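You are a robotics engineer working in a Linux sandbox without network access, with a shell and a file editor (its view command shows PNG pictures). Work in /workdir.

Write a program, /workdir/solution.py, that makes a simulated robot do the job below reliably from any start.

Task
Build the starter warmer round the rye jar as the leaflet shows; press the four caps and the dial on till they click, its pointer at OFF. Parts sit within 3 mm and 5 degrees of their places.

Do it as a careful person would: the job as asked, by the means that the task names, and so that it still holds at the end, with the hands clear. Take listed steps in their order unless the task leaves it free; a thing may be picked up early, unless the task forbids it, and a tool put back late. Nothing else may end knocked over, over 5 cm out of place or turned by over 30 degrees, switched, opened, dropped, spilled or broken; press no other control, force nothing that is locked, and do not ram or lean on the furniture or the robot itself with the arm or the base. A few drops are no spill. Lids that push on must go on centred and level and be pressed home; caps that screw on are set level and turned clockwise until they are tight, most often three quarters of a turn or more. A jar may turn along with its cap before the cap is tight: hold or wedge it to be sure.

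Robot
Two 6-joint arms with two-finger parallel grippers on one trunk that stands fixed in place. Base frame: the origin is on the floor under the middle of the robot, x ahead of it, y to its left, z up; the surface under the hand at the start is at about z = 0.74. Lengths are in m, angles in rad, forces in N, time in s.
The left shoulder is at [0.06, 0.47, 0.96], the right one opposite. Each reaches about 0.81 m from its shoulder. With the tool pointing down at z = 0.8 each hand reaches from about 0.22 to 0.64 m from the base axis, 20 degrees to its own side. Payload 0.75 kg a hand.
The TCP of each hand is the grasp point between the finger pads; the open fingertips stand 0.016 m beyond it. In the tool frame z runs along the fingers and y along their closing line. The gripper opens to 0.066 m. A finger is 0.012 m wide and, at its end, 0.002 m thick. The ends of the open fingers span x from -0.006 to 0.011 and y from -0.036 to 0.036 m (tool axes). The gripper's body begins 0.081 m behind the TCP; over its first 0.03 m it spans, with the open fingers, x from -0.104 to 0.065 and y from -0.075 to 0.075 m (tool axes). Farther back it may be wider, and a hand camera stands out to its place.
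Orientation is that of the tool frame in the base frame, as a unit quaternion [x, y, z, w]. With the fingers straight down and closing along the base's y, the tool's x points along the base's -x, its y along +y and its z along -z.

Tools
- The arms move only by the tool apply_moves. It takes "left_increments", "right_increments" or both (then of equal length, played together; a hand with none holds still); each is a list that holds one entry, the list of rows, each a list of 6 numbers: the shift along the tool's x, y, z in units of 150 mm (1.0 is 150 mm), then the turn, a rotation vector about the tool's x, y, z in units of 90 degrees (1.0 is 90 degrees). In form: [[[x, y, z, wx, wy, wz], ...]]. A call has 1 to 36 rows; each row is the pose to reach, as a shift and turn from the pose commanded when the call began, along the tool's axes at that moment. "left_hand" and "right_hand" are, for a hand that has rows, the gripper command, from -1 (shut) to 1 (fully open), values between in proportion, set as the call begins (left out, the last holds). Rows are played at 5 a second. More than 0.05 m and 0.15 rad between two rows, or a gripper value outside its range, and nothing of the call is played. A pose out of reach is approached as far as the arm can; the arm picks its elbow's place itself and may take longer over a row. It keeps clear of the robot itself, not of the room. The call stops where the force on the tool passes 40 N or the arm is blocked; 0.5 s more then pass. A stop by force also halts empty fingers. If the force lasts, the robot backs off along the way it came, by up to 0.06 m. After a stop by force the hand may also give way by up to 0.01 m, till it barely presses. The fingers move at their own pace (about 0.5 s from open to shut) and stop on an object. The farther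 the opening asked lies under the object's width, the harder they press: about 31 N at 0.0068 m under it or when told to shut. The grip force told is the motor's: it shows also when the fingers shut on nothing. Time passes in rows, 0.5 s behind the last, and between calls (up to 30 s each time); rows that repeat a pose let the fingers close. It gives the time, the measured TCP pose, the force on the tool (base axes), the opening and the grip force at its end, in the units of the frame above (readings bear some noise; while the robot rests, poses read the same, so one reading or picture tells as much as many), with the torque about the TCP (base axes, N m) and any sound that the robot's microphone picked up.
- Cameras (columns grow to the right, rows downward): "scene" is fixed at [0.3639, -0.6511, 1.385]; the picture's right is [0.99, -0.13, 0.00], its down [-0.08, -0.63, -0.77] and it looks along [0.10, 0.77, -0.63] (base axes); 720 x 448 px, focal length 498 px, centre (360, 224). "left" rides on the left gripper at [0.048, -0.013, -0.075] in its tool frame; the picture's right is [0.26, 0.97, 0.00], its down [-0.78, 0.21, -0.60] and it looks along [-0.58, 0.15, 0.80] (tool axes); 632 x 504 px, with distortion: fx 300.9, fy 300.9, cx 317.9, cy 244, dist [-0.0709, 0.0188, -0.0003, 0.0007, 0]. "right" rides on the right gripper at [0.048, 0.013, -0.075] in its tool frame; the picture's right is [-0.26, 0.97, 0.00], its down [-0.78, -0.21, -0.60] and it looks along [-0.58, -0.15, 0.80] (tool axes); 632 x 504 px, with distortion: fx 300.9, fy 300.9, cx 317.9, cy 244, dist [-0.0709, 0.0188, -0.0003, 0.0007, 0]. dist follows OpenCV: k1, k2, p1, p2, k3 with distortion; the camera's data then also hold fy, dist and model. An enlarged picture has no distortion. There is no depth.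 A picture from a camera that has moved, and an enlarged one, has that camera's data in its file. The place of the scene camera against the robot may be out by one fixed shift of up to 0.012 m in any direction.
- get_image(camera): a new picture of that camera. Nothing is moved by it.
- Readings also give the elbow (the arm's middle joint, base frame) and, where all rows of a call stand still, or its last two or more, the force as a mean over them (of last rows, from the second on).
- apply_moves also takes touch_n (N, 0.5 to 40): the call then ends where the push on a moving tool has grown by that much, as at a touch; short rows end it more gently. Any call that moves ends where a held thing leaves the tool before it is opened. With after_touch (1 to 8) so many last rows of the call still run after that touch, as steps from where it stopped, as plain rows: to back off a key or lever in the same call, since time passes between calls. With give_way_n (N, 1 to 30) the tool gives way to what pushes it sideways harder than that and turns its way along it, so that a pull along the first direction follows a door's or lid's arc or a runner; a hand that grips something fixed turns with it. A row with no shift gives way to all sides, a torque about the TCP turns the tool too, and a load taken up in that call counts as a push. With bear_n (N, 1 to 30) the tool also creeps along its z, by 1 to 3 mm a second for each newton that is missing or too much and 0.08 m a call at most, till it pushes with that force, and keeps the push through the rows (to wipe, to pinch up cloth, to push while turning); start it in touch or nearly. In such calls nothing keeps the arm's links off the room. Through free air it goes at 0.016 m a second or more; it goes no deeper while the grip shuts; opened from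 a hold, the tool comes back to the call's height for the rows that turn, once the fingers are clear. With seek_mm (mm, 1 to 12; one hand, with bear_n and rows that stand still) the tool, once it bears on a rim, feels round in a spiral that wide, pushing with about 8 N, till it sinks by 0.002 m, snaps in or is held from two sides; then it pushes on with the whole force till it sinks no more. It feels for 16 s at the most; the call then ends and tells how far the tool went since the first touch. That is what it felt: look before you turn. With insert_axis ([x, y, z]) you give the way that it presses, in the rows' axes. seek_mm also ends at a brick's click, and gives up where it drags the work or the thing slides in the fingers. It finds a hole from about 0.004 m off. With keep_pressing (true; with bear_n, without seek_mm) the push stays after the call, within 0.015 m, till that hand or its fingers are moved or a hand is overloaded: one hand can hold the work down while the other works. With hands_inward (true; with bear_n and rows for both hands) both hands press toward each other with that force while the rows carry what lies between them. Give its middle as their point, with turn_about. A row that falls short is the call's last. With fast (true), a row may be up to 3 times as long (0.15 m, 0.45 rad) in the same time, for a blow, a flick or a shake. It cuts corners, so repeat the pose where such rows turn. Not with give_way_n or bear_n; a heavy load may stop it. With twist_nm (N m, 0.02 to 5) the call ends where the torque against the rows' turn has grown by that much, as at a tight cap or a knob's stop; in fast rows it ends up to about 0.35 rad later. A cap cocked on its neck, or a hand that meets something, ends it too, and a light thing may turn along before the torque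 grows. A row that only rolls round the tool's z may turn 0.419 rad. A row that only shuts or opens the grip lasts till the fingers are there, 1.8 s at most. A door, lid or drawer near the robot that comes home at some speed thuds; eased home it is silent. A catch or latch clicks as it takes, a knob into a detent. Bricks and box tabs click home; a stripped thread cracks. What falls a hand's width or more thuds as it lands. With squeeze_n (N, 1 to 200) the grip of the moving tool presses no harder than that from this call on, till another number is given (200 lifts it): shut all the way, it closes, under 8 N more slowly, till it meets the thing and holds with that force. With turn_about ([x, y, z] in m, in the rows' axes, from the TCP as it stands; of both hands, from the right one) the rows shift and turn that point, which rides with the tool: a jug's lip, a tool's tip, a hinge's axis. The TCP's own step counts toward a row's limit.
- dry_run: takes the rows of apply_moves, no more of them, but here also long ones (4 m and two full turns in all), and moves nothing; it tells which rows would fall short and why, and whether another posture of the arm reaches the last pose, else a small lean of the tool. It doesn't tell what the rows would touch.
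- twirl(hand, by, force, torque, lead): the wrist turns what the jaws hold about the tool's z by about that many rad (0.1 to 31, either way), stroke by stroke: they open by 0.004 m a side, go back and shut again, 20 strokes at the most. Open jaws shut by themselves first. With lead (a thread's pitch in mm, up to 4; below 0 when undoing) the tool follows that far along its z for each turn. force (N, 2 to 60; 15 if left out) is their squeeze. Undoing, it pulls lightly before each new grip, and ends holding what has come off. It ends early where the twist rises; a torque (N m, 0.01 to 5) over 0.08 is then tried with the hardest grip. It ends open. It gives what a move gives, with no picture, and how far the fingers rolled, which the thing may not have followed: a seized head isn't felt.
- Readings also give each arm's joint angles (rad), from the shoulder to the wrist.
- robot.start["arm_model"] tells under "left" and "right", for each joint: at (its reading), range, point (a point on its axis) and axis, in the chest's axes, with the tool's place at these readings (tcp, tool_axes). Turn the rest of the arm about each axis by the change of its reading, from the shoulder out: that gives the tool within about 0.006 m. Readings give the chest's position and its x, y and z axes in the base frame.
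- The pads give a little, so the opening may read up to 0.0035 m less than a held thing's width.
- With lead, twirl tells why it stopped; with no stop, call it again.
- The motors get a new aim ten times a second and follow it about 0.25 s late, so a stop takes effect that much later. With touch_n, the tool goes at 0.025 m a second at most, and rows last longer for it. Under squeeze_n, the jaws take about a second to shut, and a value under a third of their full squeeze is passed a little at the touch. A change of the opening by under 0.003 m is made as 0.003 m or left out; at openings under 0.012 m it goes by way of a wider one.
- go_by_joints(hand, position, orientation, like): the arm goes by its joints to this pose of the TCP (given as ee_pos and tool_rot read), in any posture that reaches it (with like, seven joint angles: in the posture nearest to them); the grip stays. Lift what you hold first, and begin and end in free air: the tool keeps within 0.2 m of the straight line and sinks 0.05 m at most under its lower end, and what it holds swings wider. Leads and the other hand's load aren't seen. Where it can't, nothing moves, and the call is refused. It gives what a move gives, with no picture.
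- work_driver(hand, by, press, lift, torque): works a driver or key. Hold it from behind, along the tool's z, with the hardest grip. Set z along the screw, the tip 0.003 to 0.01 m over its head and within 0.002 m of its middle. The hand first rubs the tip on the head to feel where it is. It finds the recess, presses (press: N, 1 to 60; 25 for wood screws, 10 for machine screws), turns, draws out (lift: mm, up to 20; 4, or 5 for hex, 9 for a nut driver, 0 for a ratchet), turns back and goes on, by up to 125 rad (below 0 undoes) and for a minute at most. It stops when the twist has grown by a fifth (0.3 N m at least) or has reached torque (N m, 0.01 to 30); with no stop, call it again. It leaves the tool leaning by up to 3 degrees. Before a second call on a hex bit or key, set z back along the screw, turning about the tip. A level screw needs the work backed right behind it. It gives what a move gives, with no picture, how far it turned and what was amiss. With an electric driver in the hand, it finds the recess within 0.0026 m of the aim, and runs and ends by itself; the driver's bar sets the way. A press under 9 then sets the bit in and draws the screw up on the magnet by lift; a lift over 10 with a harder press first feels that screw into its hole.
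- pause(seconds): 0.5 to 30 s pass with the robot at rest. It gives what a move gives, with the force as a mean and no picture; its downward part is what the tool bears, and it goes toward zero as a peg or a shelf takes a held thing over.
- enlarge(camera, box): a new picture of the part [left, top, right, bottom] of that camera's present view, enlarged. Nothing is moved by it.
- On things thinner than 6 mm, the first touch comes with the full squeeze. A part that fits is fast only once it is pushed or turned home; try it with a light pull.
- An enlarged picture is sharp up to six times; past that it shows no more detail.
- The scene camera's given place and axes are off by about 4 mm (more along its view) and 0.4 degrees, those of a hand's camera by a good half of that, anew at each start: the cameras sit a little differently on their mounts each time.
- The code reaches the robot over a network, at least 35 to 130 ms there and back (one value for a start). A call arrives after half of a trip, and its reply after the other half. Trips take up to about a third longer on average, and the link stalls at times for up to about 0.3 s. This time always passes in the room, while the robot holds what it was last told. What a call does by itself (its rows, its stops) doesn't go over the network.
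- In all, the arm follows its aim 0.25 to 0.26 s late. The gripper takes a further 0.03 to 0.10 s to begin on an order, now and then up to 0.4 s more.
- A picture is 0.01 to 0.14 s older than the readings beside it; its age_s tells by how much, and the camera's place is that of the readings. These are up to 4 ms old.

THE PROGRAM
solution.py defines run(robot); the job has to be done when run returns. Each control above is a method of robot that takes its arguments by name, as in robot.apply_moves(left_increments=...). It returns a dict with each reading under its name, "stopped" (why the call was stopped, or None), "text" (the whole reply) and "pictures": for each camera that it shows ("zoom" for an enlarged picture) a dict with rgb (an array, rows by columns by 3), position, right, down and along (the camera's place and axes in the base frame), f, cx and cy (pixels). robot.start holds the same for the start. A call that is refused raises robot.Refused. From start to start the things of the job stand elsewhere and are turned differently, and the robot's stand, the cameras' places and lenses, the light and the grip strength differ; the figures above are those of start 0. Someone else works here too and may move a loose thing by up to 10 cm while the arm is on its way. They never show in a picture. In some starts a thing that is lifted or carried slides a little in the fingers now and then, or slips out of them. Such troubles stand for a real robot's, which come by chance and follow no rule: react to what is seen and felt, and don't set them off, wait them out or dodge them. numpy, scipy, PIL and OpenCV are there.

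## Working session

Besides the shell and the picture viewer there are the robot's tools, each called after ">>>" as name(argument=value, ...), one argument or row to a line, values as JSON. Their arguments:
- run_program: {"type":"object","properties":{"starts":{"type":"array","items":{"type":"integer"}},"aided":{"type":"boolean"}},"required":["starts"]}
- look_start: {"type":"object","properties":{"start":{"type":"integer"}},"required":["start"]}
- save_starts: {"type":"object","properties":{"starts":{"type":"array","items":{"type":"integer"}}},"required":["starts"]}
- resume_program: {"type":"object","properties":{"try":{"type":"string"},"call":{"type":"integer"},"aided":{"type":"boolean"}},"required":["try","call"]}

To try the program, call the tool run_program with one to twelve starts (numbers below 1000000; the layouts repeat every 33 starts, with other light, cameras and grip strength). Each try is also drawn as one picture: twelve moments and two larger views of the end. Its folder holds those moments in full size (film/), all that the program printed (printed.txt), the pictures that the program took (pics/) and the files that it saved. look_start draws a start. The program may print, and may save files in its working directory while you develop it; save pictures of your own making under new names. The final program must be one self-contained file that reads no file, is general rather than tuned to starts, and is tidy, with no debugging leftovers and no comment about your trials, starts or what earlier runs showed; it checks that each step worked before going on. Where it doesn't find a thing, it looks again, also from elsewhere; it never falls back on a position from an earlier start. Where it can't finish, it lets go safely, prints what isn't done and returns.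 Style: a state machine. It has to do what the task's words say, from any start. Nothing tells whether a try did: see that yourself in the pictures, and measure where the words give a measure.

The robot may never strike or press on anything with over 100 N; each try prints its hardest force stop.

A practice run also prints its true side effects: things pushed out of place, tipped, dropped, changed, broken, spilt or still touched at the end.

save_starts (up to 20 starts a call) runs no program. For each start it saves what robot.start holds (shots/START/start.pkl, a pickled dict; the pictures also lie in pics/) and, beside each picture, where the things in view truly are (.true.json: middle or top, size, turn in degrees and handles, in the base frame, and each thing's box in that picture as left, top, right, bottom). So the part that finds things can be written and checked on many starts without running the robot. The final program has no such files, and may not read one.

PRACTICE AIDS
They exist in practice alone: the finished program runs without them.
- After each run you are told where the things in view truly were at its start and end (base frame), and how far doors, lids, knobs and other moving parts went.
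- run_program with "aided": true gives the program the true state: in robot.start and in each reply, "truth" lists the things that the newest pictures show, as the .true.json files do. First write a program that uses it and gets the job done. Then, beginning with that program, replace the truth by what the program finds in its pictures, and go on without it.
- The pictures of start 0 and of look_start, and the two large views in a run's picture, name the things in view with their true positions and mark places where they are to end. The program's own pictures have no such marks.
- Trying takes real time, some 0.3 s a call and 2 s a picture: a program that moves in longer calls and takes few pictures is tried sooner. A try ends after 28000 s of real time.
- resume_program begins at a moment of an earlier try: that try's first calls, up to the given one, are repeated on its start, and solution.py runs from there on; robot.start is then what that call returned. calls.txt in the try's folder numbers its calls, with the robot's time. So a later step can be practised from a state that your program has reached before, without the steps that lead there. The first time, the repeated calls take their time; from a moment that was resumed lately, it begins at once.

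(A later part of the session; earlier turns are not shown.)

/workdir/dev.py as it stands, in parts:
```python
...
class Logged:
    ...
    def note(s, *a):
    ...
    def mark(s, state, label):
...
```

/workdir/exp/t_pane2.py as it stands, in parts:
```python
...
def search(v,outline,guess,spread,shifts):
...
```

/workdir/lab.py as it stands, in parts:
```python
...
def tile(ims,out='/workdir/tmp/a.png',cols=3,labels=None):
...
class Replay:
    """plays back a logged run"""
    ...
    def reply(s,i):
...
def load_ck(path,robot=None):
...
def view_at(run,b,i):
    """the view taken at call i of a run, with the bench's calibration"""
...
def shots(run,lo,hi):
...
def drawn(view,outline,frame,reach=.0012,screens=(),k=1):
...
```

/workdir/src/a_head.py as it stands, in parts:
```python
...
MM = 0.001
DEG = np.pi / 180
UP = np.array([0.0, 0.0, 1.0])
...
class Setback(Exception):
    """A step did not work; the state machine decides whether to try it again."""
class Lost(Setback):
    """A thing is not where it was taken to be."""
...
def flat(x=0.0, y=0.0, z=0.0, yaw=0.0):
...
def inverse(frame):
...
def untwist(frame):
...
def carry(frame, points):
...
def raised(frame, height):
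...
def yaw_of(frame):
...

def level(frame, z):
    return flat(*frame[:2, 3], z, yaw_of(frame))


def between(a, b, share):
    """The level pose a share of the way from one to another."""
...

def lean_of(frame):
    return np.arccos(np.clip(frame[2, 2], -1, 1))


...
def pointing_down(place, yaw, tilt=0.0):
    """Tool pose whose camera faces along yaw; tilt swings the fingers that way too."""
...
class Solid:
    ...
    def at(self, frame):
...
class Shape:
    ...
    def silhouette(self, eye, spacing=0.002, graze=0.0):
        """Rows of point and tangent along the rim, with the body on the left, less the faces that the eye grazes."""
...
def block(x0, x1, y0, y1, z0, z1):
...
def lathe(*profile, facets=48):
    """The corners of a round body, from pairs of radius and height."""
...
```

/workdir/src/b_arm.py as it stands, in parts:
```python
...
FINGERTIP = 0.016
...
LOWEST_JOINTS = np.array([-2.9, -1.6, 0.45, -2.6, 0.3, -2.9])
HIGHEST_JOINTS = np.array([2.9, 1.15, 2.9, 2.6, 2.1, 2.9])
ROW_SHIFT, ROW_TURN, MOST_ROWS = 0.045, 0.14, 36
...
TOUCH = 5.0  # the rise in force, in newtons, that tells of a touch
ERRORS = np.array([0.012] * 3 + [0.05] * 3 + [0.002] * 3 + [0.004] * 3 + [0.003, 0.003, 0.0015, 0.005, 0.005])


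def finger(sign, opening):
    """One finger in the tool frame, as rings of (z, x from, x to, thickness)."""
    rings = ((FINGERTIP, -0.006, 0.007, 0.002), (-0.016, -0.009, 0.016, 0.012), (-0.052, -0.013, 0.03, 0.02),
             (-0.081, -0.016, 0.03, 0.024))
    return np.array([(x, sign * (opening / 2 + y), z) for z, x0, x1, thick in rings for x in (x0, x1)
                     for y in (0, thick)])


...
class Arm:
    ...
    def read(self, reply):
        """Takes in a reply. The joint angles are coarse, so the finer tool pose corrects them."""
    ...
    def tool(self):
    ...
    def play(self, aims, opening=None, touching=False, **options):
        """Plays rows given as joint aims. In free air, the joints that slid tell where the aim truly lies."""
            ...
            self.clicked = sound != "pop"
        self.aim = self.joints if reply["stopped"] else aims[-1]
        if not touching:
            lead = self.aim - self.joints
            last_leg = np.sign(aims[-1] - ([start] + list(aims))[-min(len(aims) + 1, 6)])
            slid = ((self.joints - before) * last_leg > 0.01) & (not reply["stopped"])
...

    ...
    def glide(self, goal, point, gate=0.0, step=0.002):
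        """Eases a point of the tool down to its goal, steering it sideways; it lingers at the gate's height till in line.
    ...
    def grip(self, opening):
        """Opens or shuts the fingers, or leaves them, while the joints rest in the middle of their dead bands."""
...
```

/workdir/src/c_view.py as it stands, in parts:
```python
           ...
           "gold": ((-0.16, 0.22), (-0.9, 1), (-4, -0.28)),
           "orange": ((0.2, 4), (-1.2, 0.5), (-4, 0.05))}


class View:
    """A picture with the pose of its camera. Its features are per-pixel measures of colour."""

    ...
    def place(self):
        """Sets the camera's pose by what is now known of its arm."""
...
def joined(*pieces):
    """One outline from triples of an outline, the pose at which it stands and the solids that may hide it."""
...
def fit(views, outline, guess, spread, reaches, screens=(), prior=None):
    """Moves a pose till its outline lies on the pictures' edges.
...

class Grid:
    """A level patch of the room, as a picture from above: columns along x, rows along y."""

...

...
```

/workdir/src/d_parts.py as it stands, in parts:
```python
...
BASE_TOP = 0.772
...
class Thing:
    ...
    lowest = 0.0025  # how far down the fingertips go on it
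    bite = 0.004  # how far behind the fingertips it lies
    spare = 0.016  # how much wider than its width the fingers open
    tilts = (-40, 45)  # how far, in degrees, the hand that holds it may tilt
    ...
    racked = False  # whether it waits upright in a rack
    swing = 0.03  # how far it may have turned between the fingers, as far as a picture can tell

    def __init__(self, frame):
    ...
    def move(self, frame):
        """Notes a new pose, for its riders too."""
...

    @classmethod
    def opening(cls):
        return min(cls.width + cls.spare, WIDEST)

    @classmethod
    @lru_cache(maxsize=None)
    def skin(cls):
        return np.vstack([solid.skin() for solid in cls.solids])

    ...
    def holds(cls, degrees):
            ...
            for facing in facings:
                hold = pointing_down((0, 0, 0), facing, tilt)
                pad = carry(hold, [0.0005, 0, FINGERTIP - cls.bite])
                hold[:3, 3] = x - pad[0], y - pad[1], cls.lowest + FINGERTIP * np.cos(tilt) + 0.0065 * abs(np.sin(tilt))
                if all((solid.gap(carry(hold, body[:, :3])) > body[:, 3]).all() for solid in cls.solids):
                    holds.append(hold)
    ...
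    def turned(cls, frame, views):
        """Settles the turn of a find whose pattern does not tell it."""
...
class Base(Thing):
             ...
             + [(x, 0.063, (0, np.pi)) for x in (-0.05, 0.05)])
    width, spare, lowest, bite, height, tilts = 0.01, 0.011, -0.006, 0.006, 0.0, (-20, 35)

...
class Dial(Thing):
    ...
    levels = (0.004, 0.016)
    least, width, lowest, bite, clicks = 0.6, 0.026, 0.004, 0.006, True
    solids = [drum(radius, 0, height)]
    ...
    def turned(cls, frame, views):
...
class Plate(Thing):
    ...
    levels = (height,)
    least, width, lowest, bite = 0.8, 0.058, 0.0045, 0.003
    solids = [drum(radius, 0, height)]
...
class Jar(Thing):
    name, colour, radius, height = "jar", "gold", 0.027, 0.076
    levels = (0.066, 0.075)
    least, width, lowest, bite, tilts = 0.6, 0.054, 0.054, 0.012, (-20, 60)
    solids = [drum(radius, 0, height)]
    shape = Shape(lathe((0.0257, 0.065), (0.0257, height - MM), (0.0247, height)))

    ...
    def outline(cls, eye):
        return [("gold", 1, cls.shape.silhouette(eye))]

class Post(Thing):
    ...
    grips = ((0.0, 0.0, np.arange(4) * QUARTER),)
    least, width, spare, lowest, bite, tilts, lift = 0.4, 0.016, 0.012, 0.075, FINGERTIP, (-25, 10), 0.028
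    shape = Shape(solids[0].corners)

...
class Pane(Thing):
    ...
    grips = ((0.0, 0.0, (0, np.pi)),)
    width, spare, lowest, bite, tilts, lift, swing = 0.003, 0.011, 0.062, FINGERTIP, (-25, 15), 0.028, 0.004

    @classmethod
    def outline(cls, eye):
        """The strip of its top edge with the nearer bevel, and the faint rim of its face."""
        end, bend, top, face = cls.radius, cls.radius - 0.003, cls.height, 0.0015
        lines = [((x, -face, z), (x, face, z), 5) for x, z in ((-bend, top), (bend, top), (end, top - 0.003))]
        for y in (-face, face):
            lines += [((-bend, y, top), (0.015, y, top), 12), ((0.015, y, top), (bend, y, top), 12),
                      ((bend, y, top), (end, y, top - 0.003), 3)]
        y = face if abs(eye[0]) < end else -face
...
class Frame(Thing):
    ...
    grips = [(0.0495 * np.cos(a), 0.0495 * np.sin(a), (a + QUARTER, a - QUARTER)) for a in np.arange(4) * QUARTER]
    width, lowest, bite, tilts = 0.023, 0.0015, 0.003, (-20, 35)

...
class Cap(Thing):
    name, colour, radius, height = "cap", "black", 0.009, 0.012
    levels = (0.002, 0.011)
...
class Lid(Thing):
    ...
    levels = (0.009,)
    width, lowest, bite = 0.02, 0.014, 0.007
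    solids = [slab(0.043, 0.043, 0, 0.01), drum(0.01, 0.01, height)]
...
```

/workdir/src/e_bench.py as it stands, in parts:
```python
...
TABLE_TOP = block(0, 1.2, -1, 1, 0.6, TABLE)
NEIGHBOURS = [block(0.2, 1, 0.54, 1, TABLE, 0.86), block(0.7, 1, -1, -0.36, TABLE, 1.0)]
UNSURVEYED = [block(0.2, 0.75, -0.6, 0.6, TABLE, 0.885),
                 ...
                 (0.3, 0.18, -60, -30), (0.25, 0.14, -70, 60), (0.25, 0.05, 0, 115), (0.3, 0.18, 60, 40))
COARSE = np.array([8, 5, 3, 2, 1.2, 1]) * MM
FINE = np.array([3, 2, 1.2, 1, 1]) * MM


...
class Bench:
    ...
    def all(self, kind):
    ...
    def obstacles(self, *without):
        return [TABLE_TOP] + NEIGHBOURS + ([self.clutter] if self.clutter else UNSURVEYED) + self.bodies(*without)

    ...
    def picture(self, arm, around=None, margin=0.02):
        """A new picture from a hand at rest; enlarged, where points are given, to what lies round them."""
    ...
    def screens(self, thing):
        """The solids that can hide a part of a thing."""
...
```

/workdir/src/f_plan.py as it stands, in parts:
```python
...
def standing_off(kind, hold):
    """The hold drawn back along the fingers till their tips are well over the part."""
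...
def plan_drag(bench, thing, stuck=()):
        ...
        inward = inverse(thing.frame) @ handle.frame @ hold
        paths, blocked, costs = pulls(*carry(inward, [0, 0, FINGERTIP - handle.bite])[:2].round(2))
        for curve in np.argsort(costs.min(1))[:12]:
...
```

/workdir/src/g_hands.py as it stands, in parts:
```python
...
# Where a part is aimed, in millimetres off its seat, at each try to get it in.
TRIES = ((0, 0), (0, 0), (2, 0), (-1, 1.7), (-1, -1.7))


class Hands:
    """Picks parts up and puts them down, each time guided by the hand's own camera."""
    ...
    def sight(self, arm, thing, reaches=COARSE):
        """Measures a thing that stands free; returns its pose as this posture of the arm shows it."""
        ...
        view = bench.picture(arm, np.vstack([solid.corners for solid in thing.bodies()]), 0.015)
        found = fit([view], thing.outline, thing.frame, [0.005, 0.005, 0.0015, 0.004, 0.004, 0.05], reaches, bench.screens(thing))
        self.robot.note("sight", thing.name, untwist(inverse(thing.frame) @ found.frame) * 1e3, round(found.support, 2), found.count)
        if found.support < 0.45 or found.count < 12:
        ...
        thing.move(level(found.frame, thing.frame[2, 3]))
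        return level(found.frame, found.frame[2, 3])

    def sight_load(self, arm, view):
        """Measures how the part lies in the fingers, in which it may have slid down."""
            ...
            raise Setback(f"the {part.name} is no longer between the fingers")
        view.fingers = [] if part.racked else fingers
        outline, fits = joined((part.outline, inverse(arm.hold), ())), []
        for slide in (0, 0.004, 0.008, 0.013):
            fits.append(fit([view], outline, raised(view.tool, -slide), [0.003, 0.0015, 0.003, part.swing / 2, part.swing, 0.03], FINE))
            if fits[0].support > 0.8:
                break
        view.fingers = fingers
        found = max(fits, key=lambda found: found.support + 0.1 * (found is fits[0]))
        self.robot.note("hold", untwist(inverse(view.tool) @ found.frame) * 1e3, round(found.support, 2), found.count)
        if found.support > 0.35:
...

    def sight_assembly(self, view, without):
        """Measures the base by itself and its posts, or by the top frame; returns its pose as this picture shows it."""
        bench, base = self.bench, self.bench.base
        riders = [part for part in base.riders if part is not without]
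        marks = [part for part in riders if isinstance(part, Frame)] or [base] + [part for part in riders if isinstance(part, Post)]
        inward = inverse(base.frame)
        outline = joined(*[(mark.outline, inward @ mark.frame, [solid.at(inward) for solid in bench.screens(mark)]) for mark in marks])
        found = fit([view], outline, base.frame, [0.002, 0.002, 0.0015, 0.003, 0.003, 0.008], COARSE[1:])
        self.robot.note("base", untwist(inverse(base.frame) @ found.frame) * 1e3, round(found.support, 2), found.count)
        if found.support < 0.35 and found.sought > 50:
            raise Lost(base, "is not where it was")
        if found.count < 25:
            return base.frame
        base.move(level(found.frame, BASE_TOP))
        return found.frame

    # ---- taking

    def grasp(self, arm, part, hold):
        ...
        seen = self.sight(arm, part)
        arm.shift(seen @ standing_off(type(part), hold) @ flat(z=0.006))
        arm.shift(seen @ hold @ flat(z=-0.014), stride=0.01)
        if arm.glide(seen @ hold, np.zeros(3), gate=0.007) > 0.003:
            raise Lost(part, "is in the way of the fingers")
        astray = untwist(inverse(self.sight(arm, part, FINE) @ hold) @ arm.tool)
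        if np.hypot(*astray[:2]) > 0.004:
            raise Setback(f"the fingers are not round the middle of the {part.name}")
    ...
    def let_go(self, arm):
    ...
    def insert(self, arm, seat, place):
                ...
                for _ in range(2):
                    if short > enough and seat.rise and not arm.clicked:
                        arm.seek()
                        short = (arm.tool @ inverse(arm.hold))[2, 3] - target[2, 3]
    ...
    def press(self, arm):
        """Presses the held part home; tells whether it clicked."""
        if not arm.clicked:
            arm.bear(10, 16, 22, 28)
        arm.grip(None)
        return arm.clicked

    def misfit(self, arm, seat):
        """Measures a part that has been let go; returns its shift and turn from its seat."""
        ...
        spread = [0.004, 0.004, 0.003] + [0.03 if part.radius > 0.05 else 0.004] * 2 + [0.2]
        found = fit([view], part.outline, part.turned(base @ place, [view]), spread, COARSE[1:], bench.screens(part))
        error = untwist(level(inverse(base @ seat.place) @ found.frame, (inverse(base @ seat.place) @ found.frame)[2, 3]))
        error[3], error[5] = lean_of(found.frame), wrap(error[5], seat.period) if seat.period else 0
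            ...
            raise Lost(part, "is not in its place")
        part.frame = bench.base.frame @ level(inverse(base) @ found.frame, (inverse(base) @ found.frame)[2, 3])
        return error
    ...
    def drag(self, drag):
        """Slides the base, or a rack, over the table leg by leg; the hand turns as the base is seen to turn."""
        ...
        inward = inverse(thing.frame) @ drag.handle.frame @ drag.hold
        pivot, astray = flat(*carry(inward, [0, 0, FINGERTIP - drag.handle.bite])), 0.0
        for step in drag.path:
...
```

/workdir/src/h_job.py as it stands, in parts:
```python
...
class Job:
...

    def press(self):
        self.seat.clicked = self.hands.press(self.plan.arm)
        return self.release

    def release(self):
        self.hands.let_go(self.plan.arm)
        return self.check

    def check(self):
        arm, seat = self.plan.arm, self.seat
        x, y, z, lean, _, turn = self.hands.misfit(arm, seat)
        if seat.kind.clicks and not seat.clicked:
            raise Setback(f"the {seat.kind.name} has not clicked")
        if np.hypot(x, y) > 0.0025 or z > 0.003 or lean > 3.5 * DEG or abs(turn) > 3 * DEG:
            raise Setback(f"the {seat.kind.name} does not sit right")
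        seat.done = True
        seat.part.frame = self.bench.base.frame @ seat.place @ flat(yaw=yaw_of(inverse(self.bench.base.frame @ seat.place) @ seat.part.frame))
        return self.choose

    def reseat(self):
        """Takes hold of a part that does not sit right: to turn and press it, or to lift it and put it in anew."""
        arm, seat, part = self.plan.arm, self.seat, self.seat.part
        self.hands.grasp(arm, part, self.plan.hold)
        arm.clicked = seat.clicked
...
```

```bash
cd /workdir && cp -r src tmp/src_024 && python3 - <<'EOF'
import re
def sub(f,a,b,n=1):
    s=open('src/'+f).read(); assert s.count(a)>=1,(f,a); 
    if n: assert s.count(a)==n,(f,a,s.count(a))
    open('src/'+f,'w').write(s.replace(a,b))
# arm
sub('b_arm.py','[2.9, 1.15, 2.9','[2.9, 1.19, 2.9')
sub('b_arm.py','''def finger(sign, opening):''','''PAD = np.array([(x, 0, z) for z in np.linspace(-0.016, FINGERTIP, 33) for x in np.linspace(-0.006, 0.007, 14)])


def finger(sign, opening):''')
sub('b_arm.py','''0.005, 0.005])


PAD''','''0.005, 0.005])
PAD''')
# view
sub('c_view.py','''class Grid:''','''def search(view, outline, guess, spread, reaches, shifts, screens=()):
    """Fits an outline from a guess, and then from shifted starts till nearly all of it is found."""
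    first = best = fit([view], outline, guess, spread, reaches, screens)
    for shift in sorted(shifts, key=np.linalg.norm)[1:]:
        if best.support > 0.9:
            break
        found = fit([view], outline, flat(*shift) @ guess, spread, FINE, screens, prior=guess)
        if found.count > max(best.count, 1.1 * first.count + 2):
            best = found
    return best


class Grid:''')
sub('c_view.py','''           "orange": ((0.2, 4), (-1.2, 0.5), (-4, 0.05))}
''','''           "orange": ((0.2, 4), (-1.2, 0.5), (-4, 0.05))}
# How far from an outline its edges are sought, pass by pass.
COARSE = np.array([8, 5, 3, 2, 1.2, 1]) * MM
FINE = np.array([3, 2, 1.2, 1, 1]) * MM
''')
sub('e_bench.py','''COARSE = np.array([8, 5, 3, 2, 1.2, 1]) * MM
FINE = np.array([3, 2, 1.2, 1, 1]) * MM
''','')
sub('e_bench.py','''NEIGHBOURS = [''','''TRUNK = block(-0.3, 0.186, -0.4, 0.4, 0.6, 0.95)
NEIGHBOURS = [''')
sub('e_bench.py','[TABLE_TOP] + NEIGHBOURS','[TABLE_TOP, TRUNK] + NEIGHBOURS')
# parts
sub('d_parts.py','''    bite = 0.004  # how far behind the fingertips it lies
''','')
sub('d_parts.py','''    swing = 0.03  # how far it may have turned between the fingers, as far as a picture can tell
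''','''    flush = False  # whether its edges lie flush with the fingers that hold it
    leans = (0.004, 0.004)  # how far it may lean where it waits, about its x and y
    play = (0.003, 0.0015, 0.003, 0.015, 0.03, 0.03)  # how far it may shift and turn between the fingers, in the tool's axes
    drifts = (0.0,)  # the sideways shifts between the fingers at which it is sought
''')
sub('d_parts.py','''    @classmethod
    @lru_cache(maxsize=None)
    def holds(cls, degrees):''','''    @classmethod
    def pinch(cls, hold):
        """The middle of where the finger pads meet it, in the tool frame."""
        return PAD[carry(hold, PAD)[:, 2] < cls.height].mean(0)

    @classmethod
    @lru_cache(maxsize=None)
    def holds(cls, degrees):''')
sub('d_parts.py','''                hold = pointing_down((0, 0, 0), facing, tilt)
                pad = carry(hold, [0.0005, 0, FINGERTIP - cls.bite])
                hold[:3, 3] = x - pad[0], y - pad[1], cls.lowest + FINGERTIP * np.cos(tilt) + 0.0065 * abs(np.sin(tilt))
''','''                hold = pointing_down((0, 0, 0), facing, tilt)
                hold[2, 3] = cls.lowest - carry(hold, PAD)[:, 2].min()
                hold[:2, 3] = (x, y) - carry(hold, cls.pinch(hold))[:2]
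''')
sub('d_parts.py','width, spare, lowest, bite, height, tilts = 0.01, 0.011, -0.006, 0.006, 0.0, (-20, 35)','width, spare, lowest, height, tilts = 0.01, 0.011, -0.006, 0.0, (-20, 35)')
sub('d_parts.py','least, width, lowest, bite, clicks = 0.6, 0.026, 0.004, 0.006, True','least, width, lowest, clicks = 0.6, 0.026, 0.004, True')
sub('d_parts.py','least, width, lowest, bite = 0.8, 0.058, 0.0045, 0.003','least, width, lowest = 0.8, 0.058, 0.004')
sub('d_parts.py','''    levels = (0.066, 0.075)
    least, width, lowest, bite, tilts = 0.6, 0.054, 0.054, 0.012, (-20, 60)''','''    levels = (0.065, 0.074)
    least, width, lowest, tilts = 0.6, 0.054, 0.054, (-20, 60)''')
sub('d_parts.py','lathe((0.0257, 0.065), (0.0257, height - MM), (0.0247, height))','lathe((0.0265, 0.063), (0.0265, 0.074), (0.0255, 0.075))')
sub('d_parts.py','''    least, width, spare, lowest, bite, tilts, lift = 0.4, 0.016, 0.012, 0.075, FINGERTIP, (-25, 10), 0.028
''','''    least, width, spare, lowest, tilts, lift = 0.4, 0.016, 0.012, 0.075, (-25, 10), 0.028
    flush, leans = True, (0.02, 0.02)
''')
sub('d_parts.py','''    width, spare, lowest, bite, tilts, lift, swing = 0.003, 0.011, 0.062, FINGERTIP, (-25, 15), 0.028, 0.004
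''','''    width, spare, lowest, tilts, lift = 0.003, 0.011, 0.062, (-25, 15), 0.028
    leans, play, drifts = (0.03, 0.004), (0.004, 0.0005, 0.004, 0.01, 0.05, 0.01), np.arange(-6, 7, 3) * MM
''')
sub('d_parts.py','''        end, bend, top, face = cls.radius, cls.radius - 0.003, cls.height, 0.0015
        lines = [((x, -face, z), (x, face, z), 5) for x, z in ((-bend, top), (bend, top), (end, top - 0.003))]''','''        end, top, face, bevel = cls.radius, cls.height, 0.0015, 0.0023
        bend = end - bevel
        lines = [((x, -face, z), (x, face, z), 5) for x, z in ((-bend, top), (bend, top), (end, top - bevel))]''')
sub('d_parts.py','(end, y, top - 0.003), 3)]','(end, y, top - bevel), 3)]')
sub('d_parts.py','width, lowest, bite, tilts = 0.023, 0.0015, 0.003, (-20, 35)','width, lowest, tilts = 0.023, 0.0015, (-20, 35)')
sub('d_parts.py','"cap", "black", 0.009, 0.012','"cap", "black", 0.009, 0.013')
sub('d_parts.py','width, lowest, bite = 0.02, 0.014, 0.007','width, lowest = 0.02, 0.014')
sub('f_plan.py','carry(inward, [0, 0, FINGERTIP - handle.bite])','carry(inward, handle.pinch(hold))')
sub('g_hands.py','carry(inward, [0, 0, FINGERTIP - drag.handle.bite])','carry(inward, drag.handle.pinch(drag.hold))')
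# hands
sub('g_hands.py','''        found = fit([view], thing.outline, thing.frame, [0.005, 0.005, 0.0015, 0.004, 0.004, 0.05], reaches, bench.screens(thing))
''','''        shifts = itertools.product(np.arange(-8, 9, 4) * MM, repeat=2) if reaches is COARSE else ()
        found = search(view, thing.outline, thing.frame, [0.005, 0.005, 0.0015, *thing.leans, 0.05], reaches, shifts, bench.screens(thing))
''')
sub('g_hands.py','''        return level(found.frame, found.frame[2, 3])

    def sight_load''','''        return found.frame

    def sight_load''')
sub('g_hands.py','''        view.fingers = [] if part.racked else fingers
        outline, fits = joined((part.outline, inverse(arm.hold), ())), []
        for slide in (0, 0.004, 0.008, 0.013):
            fits.append(fit([view], outline, raised(view.tool, -slide), [0.003, 0.0015, 0.003, part.swing / 2, part.swing, 0.03], FINE))
            if fits[0].support > 0.8:
                break
        view.fingers = fingers
        found = max(fits, key=lambda found: found.support + 0.1 * (found is fits[0]))
''','''        view.fingers = [] if part.flush else fingers
        shifts = [drift * view.tool[:3, 0] - slide * UP for drift in part.drifts for slide in np.arange(-3, 13, 3) * MM]
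        found = search(view, joined((part.outline, inverse(arm.hold), ())), view.tool, part.play, FINE, shifts)
        view.fingers = fingers
''')
sub('g_hands.py','''        arm.shift(seen @ standing_off(type(part), hold) @ flat(z=0.006))
        arm.shift(seen @ hold @ flat(z=-0.014), stride=0.01)
        if arm.glide(seen @ hold, np.zeros(3), gate=0.007) > 0.003:
            raise Lost(part, "is in the way of the fingers")
        astray = untwist(inverse(self.sight(arm, part, FINE) @ hold) @ arm.tool)
''','''        arm.shift(seen @ standing_off(type(part), hold) @ flat(z=0.006))
        arm.shift(level(seen) @ hold @ flat(z=-0.014), stride=0.01)
        if arm.glide(level(seen) @ hold, np.zeros(3), gate=0.007) > 0.003:
            raise Lost(part, "is in the way of the fingers")
        astray = untwist(inverse(level(self.sight(arm, part, FINE)) @ hold) @ arm.tool)
''')
sub('a_head.py','''def level(frame, z):
    return flat(*frame[:2, 3], z, yaw_of(frame))
''','''def level(frame, z=None):
    """A pose without its lean, at its own height or another."""
    return flat(*frame[:2, 3], frame[2, 3] if z is None else z, yaw_of(frame))
''')
sub('g_hands.py','untwist(level(inverse(base @ seat.place) @ found.frame, (inverse(base @ seat.place) @ found.frame)[2, 3]))','untwist(level(inverse(base @ seat.place) @ found.frame))')
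sub('g_hands.py','level(inverse(base) @ found.frame, (inverse(base) @ found.frame)[2, 3])','level(inverse(base) @ found.frame)')
EOF
grep -n "bite\|between(" src/*.py; python3 exp/checks.py 024; python3 exp/checks.py 024 pane
```

```text
src/a_head.py:85:def between(a, b, share):
dial 8 mean [ -0.    0.2   0.9   1.1   0.  -33.5] max [  0.5   0.7   1.6   2.1   0.  157. ] seeks 4 downs 6
heat plate 5 mean [-0.   0.3 -0.1  2.   0.   0. ] max [0.8 1.5 1.9 3.2 0.  0. ] seeks 0 downs 5
jar 6 mean [ 0.4 -0.9  1.3  4.2  0.   0. ] max [2.4 1.8 1.8 6.9 0.  0. ] seeks 0 downs 6
post 20 mean [-0.  -0.3 -1.8  1.2  0.   5.4] max [ 0.8  1.   2.4  4.   0.  12. ] seeks 7 downs 20
pane 12 mean [ 0.  -0.2  1.3  1.8  0.  -1.9] max [0.  0.7 2.2 3.8 0.  7.8] seeks 0 downs 12
top frame 3 mean [ 0.1  0.3 -1.6 10.6  0.   2.6] max [ 0.8  0.7  2.3 18.8  0.   4.3] seeks 0 downs 3
cap 13 mean [-0.  -0.4  1.   0.6  0.   0. ] max [1.6 3.1 2.5 1.4 0.  0. ] seeks 0 downs 11
lid 2 mean [0.3 0.3 1.  6.5 0.  1.7] max [0.7 0.4 1.1 7.5 0.  3.2] seeks 0 downs 2
pane 12 mean [ 0.  -0.2  1.3  1.8  0.  -1.9] max [0.  0.7 2.2 3.8 0.  7.8] seeks 0 downs 12
   ('0', 'l', '-10') 0 1 [-0.  -0.6  0.6  1.1  0.  -2.9] 0.97
   ('0', 'l', '-5') 0 1 [ 0.  -0.3  2.1  2.3  0.  -1.3] 0.64
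   ('0', 'l', '-5') 0 1 [ 0.  -0.4  2.1  1.3  0.   2.8] 0.78
   ('0', 'l', '-5') 0 1 [-0.  -0.2  0.8  1.8  0.  -5.6] 1.0
   ('2', 'l', '-10') 0 1 [-0.   0.2  2.   3.1  0.  -2.5] 0.91
   ('2', 'l', '5') 0 1 [ 0.   0.1  1.4  1.2 -0.   1.5] 1.0
   ('2', 'l', '5') 0 1 [ 0.  -0.1  0.7  2.7  0.  -1.7] 0.84
   ('2', 'l', '-10') 0 1 [-0.  -0.7 -1.7  3.8 -0.   2.6] 0.7
   ('4', 'l', '-10') 0 1 [-0.  -0.3  1.6  0.8  0.  -6.7] 0.91
   ('4', 'l', '-5') 0 1 [-0.  -0.4  2.1  1.6  0.  -2. ] 1.0
   ('4', 'l', '-5') 0 1 [-0.  -0.1  2.2  1.2  0.  -7.8] 1.0
   ('4', 'l', '-10') 0 1 [-0.  -0.1  1.3  0.9  0.   1.2] 0.97
```

```bash
cd /workdir && grep -n "base \[\|check\|^pick\|^reseat\|^@" runs/024_start4/trace.txt | tail -42 | cut -c1-130
```

```text
208:   base [-1.   0.4 -0.7  0.3  0.7 -0.2] 0.65 165
210:   base [ 0.5  0.  -0.7 -0.   1.4 -0.4] 0.6 140
213:   base [ 0.1 -0.4 -0.8 -0.3 -0.9  0.7] 0.56 94
214:   check [-0.  -0.1  1.3  0.9  0.   1.2] 0.97 34
215:@721 902s choose
216:pick top frame right tilt -0 cost 0.2 [ 0.391 -0.284] -> [0.317 0.053] -92
222:   base [-0.2  0.3  0.   0.4  0.7 -0.4] 0.53 36
224:   base [-1.4  1.8  0.3 -0.6 -0.2  0.4] 0.49 20
227:   base [ 0.4  0.  -0.1 -0.  -0.   0. ] 0.57 4
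228:   check [ 0.8 -0.1 -0.9 18.8  0.   3.4] 0.92 78
229:@758 943s choose
230:pick cap right tilt 10 cost 0.5 [ 0.41  -0.163] -> [0.376 0.014] -33
236:   base [-0.1  0.8 -0.  -0.7  0.1 -1.3] 0.78 51
238:   base [ 0.2  0.   0.3 -0.4  0.   0.1] 0.68 32
243:   base [ 0.2  0.  -0.8 -0.4 -0.1 -0.8] 0.72 42
244:   check [ 1.1 -0.2  1.2  0.6  0.   0. ] 1.0 58
245:@800 986s choose
246:pick cap right tilt -0 cost 0.0 [ 0.305 -0.154] -> [ 0.278 -0.007] 11
252:   base [-0.2 -0.6  0.1  0.2 -0.1 -0.3] 1.0 13
254:   base [-0.2 -0.3  0.1  0.1 -0.1  0.1] 1.0 7
259:   base [ 0.8  0.3  0.2 -0.   0.5 -0.4] 0.87 61
260:   check [-0.6 -0.4  0.6  0.3  0.   0. ] 0.97 56
261:@836 1022s choose
262:pick cap left tilt -20 cost 2.1 [ 0.246 -0.085] -> [0.355 0.11 ] 116
272:@852 1046s recover
274:@861 1062s choose
275:pick cap left tilt -10 cost 1.9 [ 0.244 -0.086] -> [0.355 0.11 ] 116
282:   base [-0.7  0.3 -1.9  0.2  0.5 -1.2] 0.47 32
284:   base [-0.9  0.5 -0.2 -0.2 -0.2  0.9] 0.35 19
289:   base [ 0.1 -0.1 -1.2  0.2  0.2 -1.6] 0.46 30
290:   check [-0.1 -2.6  0.6  0.3  0.   0. ] 0.95 55
292:@897 1106s recover
293:@897 1106s choose
294:reseat cap left tilt -0 cost 0.0 [0.356 0.113] -> [0.356 0.11 ] -4
299:   base [-0.1  0.7 -0.8 -0.  -0.  -0.7] 0.47 27
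300:   check [ 0.5 -3.1  1.   0.2  0.   0. ] 1.0 58
302:@918 1125s recover
303:@918 1125s choose
304:reseat cap left tilt -0 cost 0.0 [0.355 0.112] -> [0.356 0.109] 1
309:   base [-0.1  1.2 -1.1 -0.   0.  -3.6] 0.43 24
310:   check [ 0.6 -3.1 -0.6  0.5  0.   0. ] 1.0 58
312:@937 1143s recover
```

```bash
cd /workdir && sed -n 262,273p runs/024_start4/trace.txt | cut -c1-260; cat > exp/t_fr.py <<'EOF'
exec(open('/workdir/lab.py').read())
run='024_start4';r=Replay(run)
job,_=load_ck(run+'/ck_861');b=job.bench
print(shots(run,720,900))
fr=b.all(Frame)[0];ims=[];lab=[]
for i,k,_ in shots(run,735,900):
    if k!='g':continue
    v=view_at(r,b,i)
    if np.linalg.norm(v.eye[:2]-fr.frame[:2,3])>.16:continue
    ims.append(drawn(v,Frame.outline,fr.frame,.002,k=.8));lab.append(i)
tile(ims[-9:],labels=lab[-9:])
EOF
python3 exp/t_fr.py
```

```text
pick cap left tilt -20 cost 2.1 [ 0.246 -0.085] -> [0.355 0.11 ] 116
   sight cap [-1.4 -0.4 -0.8 -0.3 -0.2  0.3] 0.86 50
   [841 1036.8s] left hand out of reach, approached as far as the arm can: row 1 (row 1: the arm would meet the robot's body; short by 0.006 m and 0.017 rad)
   [842 1037.7s] left hand out of reach, approached as far as the arm can: row 1 (row 1: the arm would meet the robot's body; short by 0.004 m and 0.0 rad)
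   [843 1038.6s] left hand out of reach, approached as far as the arm can: row 1 (row 1: the arm would meet the robot's body; short by 0.003 m and 0.017 rad)
   [844 1039.4s] left hand out of reach, approached as far as the arm can: row 1 (row 1: the arm would meet the robot's body; short by 0.003 m and 0.017 rad)
   [845 1040.2s] left hand out of reach, approached as far as the arm can: row 1 (row 1: the arm would meet the robot's body; short by 0.003 m and 0.017 rad)
   [848 1042.8s] left hand out of reach, approached as far as the arm can: row 1 (row 1: the arm would meet the robot's body; short by 0.003 m and 0.0 rad)
   [852 1046.2s] left hand out of reach, approached as far as the arm can: row 1 (row 1: the arm would meet the robot's body; short by 0.004 m and 0.0 rad)
Setback: the cap is in the way of the fingers.
@852 1046s recover
   [853 1047.0s] left hand out of reach, approached as far as the arm can: row 1 (row 1: the arm would meet the robot's body; short by 0.021 m and 0.052 rad)
[(720, 'g', '770'), (721, 'e', '771'), (724, 'e', '774'), (734, 'e', '784'), (738, 'g', '789'), (740, 'g', '791'), (757, 'g', '808'), (758, 'e', '809'), (760, 'e', '811'), (774, 'e', '825'), (778, 'g', '829'), (780, 'g', '831'), (799, 'g', '851'), (800, 'e', '852'), (802, 'e', '854'), (816, 'e', '868'), (820, 'g', '872'), (822, 'g', '874'), (835, 'g', '887'), (836, 'e', '888'), (839, 'e', '892'), (857, 'g', '910'), (859, 'g', '912'), (861, 'g', '914'), (864, 'e', '917'), (873, 'e', '926'), (877, 'g', '931'), (879, 'g', '933'), (896, 'g', '950'), (897, 'e', '951'), (899, 'e', '953')]
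```

View /workdir/tmp/a.png

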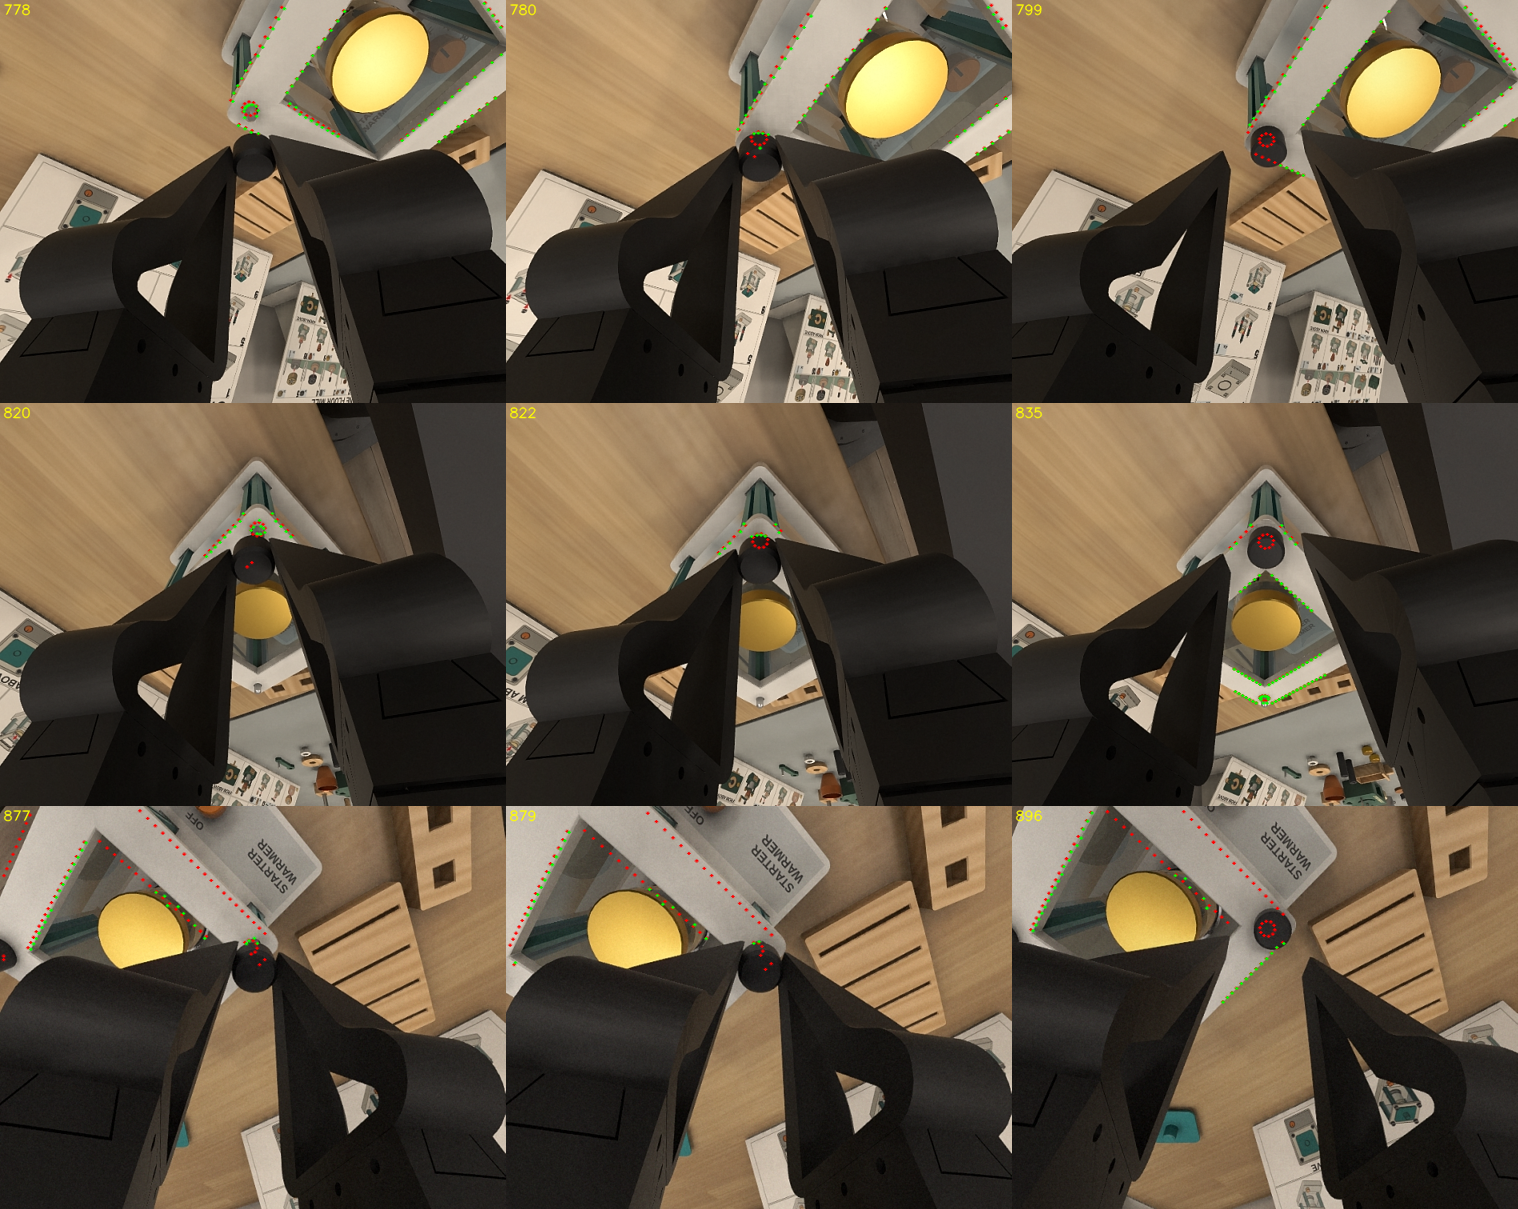

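```bash
cd /workdir && cat > tmp/ed.py <<'EOF'
def sub(f,a,b,n=1):
    s=open('/workdir/src/'+f).read(); assert s.count(a)>=1,(f,a)
    if n: assert s.count(a)==n,(f,a,s.count(a))
    open('/workdir/src/'+f,'w').write(s.replace(a,b))
def cut(f,start,end,new):
    s=open('/workdir/src/'+f).read(); assert s.count(start)==1,(f,start,s.count(start)); i=s.index(start); j=s.index(end,i+1) if end else len(s)
    open('/workdir/src/'+f,'w').write(s[:i]+new+s[j:])
EOF
python3 - <<'EOF'
exec(open('/workdir/tmp/ed.py').read())
cut('a_head.py','def between(','def lean_of','')
sub('d_parts.py','[("gold", 1, cls.shape.silhouette(eye))]','[("gold", 1, cls.shape.silhouette(eye, 0.004))]')
sub('b_arm.py','''        self.aim = self.joints if reply["stopped"] else aims[-1]
''','''        self.aim = self.joints if reply["stopped"] else aims[-1]
        if "out of reach" in reply["text"]:
            self.aim = self.joints + np.clip(self.aim - self.joints, *self.band)
''')
sub('g_hands.py','''TRIES = ((0, 0), (0, 0), (2, 0), (-1, 1.7), (-1, -1.7))
''','''TRIES = ((0, 0), (0, 0), (2, 0), (-1, 1.7), (-1, -1.7))
# The shifts at which a thing is sought round its expected place.
NEARBY = np.array(list(itertools.product((0, -4, 4, -8, 8), (0, -4, 4, -8, 8), (0,)))) * MM
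''')
sub('g_hands.py','''        shifts = itertools.product(np.arange(-8, 9, 4) * MM, repeat=2) if reaches is COARSE else ()
        found = search(view, thing.outline, thing.frame, [0.005, 0.005, 0.0015, *thing.leans, 0.05], reaches, shifts, bench.screens(thing))
''','''        spread = [0.005, 0.005, 0.0015, *thing.leans, 0.05]
        found = search(view, thing.outline, thing.frame, spread, reaches, NEARBY, bench.screens(thing))
''')
cut('g_hands.py','''        """Measures the base by itself and its posts''','''        inward = inverse(base.frame)''','''        """Measures the base by itself, its posts and the jar, or by the top frame and the jar; returns its pose in this picture."""
        bench, base = self.bench, self.bench.base
        riders = [part for part in base.riders if part is not without]
        marks = [part for part in riders if isinstance(part, Frame)] or [base] + [part for part in riders if isinstance(part, Post)]
        marks += [part for part in riders if isinstance(part, Jar)]
''')
sub('g_hands.py','fit([view], outline, base.frame, [0.002, 0.002, 0.0015, 0.003, 0.003, 0.008], COARSE[1:])','search(view, outline, base.frame, [0.003, 0.003, 0.0015, 0.003, 0.003, 0.008], COARSE[1:], NEARBY[abs(NEARBY).max(1) < 0.005])')
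sub('g_hands.py','''        found = fit([view], part.outline, part.turned(base @ place, [view]), spread, COARSE[1:], bench.screens(part))
''','''        shifts = np.vstack([NEARBY[abs(NEARBY).max(1) < 0.005], np.outer((0.004, 0.008, 0.012), UP)])
        found = search(view, part.outline, part.turned(base @ place, [view]), spread, FINE, shifts, bench.screens(part))
''')
sub('g_hands.py','''                    if short > enough and seat.rise and not arm.clicked:
''','''                    if short > enough and seat.rise and not arm.clicked and not isinstance(part, Pane):
''')
cut('h_job.py','''    def press(self):''','''    def reseat''','''    def press(self):
        self.hands.press(self.plan.arm)
        return self.release

    def release(self):
        self.hands.let_go(self.plan.arm)
        self.seat.clicked = self.seat.kind.clicks and self.plan.arm.clicked
        return self.check

    def check(self):
        """Looks at how a part sits; of a cap that has clicked and not come off again, that tells enough."""
        seat, base = self.seat, self.bench.base
        if seat.period or not seat.clicked:
            x, y, z, lean, _, turn = self.hands.misfit(self.plan.arm, seat)
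            if seat.kind.clicks and not seat.clicked:
                raise Setback(f"the {seat.kind.name} has not clicked")
            if abs(turn) > 3 * DEG or not seat.clicked and (np.hypot(x, y) > 0.0022 or z > 0.003 or lean > 3.5 * DEG):
                raise Setback(f"the {seat.kind.name} does not sit right")
        seat.done = True
        seat.part.frame = base.frame @ seat.place @ flat(yaw=yaw_of(inverse(base.frame @ seat.place) @ seat.part.frame))
        return self.choose

''')
sub('g_hands.py','''        """Presses the held part home; tells whether it clicked."""''','''        """Presses the held part home, unless it has clicked already, and eases off."""''')
sub('g_hands.py','''        arm.grip(None)
        return arm.clicked
''','''        arm.grip(None)
''')
EOF
cat > exp/t_sa.py <<'EOF'
exec(open('/workdir/lab.py').read())
import os
run=sys.argv[1];r=Replay(run);lo,hi=int(sys.argv[2]),int(sys.argv[3])
cks=sorted(int(f[3:-4]) for f in os.listdir('/workdir/runs/'+run) if f.startswith('ck_'))
for i,k,_ in shots(run,lo,hi):
    if k!='g':continue
    job,_=load_ck(run+'/ck_%d'%max(c for c in cks if c<i));b=job.bench
    v=view_at(r,b,i)
    if np.linalg.norm(v.eye[:2]-b.base.frame[:2,3])>.16:continue
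    b.base.riders=[p for p in b.base.riders if not isinstance(p,Jar)]
    t=time.time();print(i,end='')
    try:job.hands.sight_assembly(v,None)
    except Exception as e:print(e)
print(time.time()-t)
EOF
python3 exp/t_sa.py 024_start4 770 940
```

```text
778   base [-0.1  0.8 -0.  -0.6  0.1 -1.5] 0.78 52
780   base [ 0.4 -0.1 -0.6  0.1  0.1 -1.3] 0.63 31
799   base [ 0.3  0.9 -0.8 -0.5 -0.2 -1.7] 0.68 42
820   base [-0.2 -0.6  0.1  0.1 -0.  -0.1] 0.93 13
822   base [-0.4  6.  -0.2 -0.7 -0.   0.3] 0.79 11
835   base [ 0.8  0.4  0.2  0.1  0.4 -0.4] 0.86 61
877   base [-4.3 -3.1 -0.6  0.3 -0.2  0.3] 0.68 50
879   base [-4.8 -2.9 -0.6  0.3 -0.5  1.1] 0.83 48
896   base [-0.5 -3.  -1.2  0.7  0.1 -1.4] 0.64 45
917   base [-0.1 -3.3 -0.8  0.6 -0.1  0.1] 0.76 45
936   base [-0.1 -3.5 -1.2  0.8  0.  -3.8] 0.67 39
0.2665565013885498
```

```bash
cd /workdir && python3 - <<'EOF'
exec(open('/workdir/tmp/ed.py').read())
cut('g_hands.py','''    def sight_assembly(''','''    # ---- taking''','''    def sight_assembly(self, view, without):
        """Measures the base by the marks on it that matter most and show well; returns its pose as this picture shows it."""
        bench, base = self.bench, self.bench.base
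        inward = inverse(base.frame)
        for kinds in ((Frame,), (Base, Post), (Base, Post, Frame, Jar)):
            marks = [part for part in [base] + base.riders if isinstance(part, kinds) and part is not without]
            outline = joined(*[(mark.outline, inward @ mark.frame, [solid.at(inward) for solid in bench.screens(mark)]) for mark in marks])
            found = search(view, outline, base.frame, [0.003, 0.003, 0.0015, 0.003, 0.003, 0.008], COARSE[1:], CLOSE_BY)
            if found.count >= 25 and found.support >= 0.35:
                self.robot.note("base", untwist(inward @ found.frame) * 1e3, round(found.support, 2), found.count, len(kinds))
                base.move(level(found.frame, BASE_TOP))
                return found.frame
        self.robot.note("base unseen", round(found.support, 2), found.count)
        if found.sought > 70:
            raise Lost(base, "is not where it was")
        return base.frame

''')
sub('g_hands.py','''(0,)))) * MM
''','''(0,)))) * MM
CLOSE_BY = NEARBY[abs(NEARBY).max(1) < 0.005]
''')
sub('g_hands.py','np.vstack([NEARBY[abs(NEARBY).max(1) < 0.005], np.outer','np.vstack([CLOSE_BY, np.outer')
EOF
sed -i '/b.base.riders=\[p for/d' exp/t_sa.py; python3 exp/t_sa.py 024_start4 730 940; python3 exp/t_sa.py 024_start0 600 900; python3 exp/t_arr.py 7
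```

```text
738   base unseen 0.26 47
the base is not where it was
740   base unseen 0.3 44
the base is not where it was
757   base unseen 0.14 31
the base is not where it was
778   base [-0.1  0.8 -0.  -0.6  0.1 -1.5] 0.78 52 1
780   base [ 0.4 -0.1 -0.6  0.1  0.1 -1.3] 0.63 31 1
799   base [ 0.3  0.9 -0.8 -0.5 -0.2 -1.7] 0.68 42 1
820   base [-0.4 -0.8 -0.1  0.1 -0.4 -0.1] 0.94 102 2
822   base [-0.8 -0.4 -0.1  0.8  0.1 -1.3] 0.92 96 2
835   base [ 0.8  0.4  0.2  0.1  0.4 -0.4] 0.86 61 1
877   base [-4.3 -3.1 -0.6  0.3 -0.2  0.3] 0.68 50 1
879   base [-4.8 -2.9 -0.6  0.3 -0.5  1.1] 0.83 48 1
896   base [-0.5 -3.  -1.2  0.7  0.1 -1.4] 0.64 45 1
917   base [-0.1 -3.3 -0.8  0.6 -0.1  0.1] 0.76 45 1
936   base [-0.1 -3.5 -1.2  0.8  0.  -3.8] 0.67 39 1
0.14649367332458496
604   base [-0.3 -0.6 -0.7  0.1 -1.8  2.2] 0.67 48 2
628   base unseen 0.14 17
the base is not where it was
630   base unseen 0.13 17
the base is not where it was
656   base unseen 0.12 21
the base is not where it was
674   base [-0.3  0.  -0.4 -0.2  0.4  4. ] 0.62 42 1
676   base [ 0.7  5.4 -0.6 -0.2  1.2 -5.1] 0.56 62 2
692   base [-0.4  0.6 -1.4 -0.2  0.6 -2.9] 0.54 33 1
710   base [ 0.8 -0.2 -0.6 -0.   0.5 -2. ] 0.67 44 1
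712   base [ 0.8  0.4 -0.3  0.1  0.  -2.7] 0.59 33 1
726   base [ 0.7  0.8 -1.4 -0.1 -0.1 -6.7] 0.68 43 1
748   base [-0.  -1.2 -1.3  0.4  0.4 -1.9] 0.98 50 1
750   base [-0.2 -1.  -1.1  0.8 -0.7 -1.6] 0.89 59 1
761   base [-0.3 -1.1 -0.5  0.6 -0.8 -1.7] 0.93 76 1
780   base [-0.1  0.5 -0.8 -0.6  0.2 -0.2] 0.75 68 1
782   base [-0.   0.3 -1.  -0.1  0.1  0.6] 0.68 46 1
800   base [ 0.1  0.8 -0.5  0.3  0.1 -2.1] 0.66 64 1
825   base unseen 0.14 28
the base is not where it was
827   base unseen 0.13 25
the base is not where it was
841   base [-0.1 -0.5 -0.4 -0.3  0.4 -0.1] 0.43 48 1
0.2242414951324463
7 pane rack l t-0 2legs 38mm 14deg; aside heat plate 0.6; aside cap 0.8; base l t15 6legs 75mm -41deg [0.532 0.639] 8s
     Dial:NONE Pl:l0 Ja:Rl4+l0 Po:l1 Po:l0 Po:l0 Po:l0 Pane:NONE Pa:l1 Pa:l1 Pa:l1 Fr:r3 Ca:r1 Ca:l2 Ca:r1 Ca:Rr0+l0 Li:r6 13s
```

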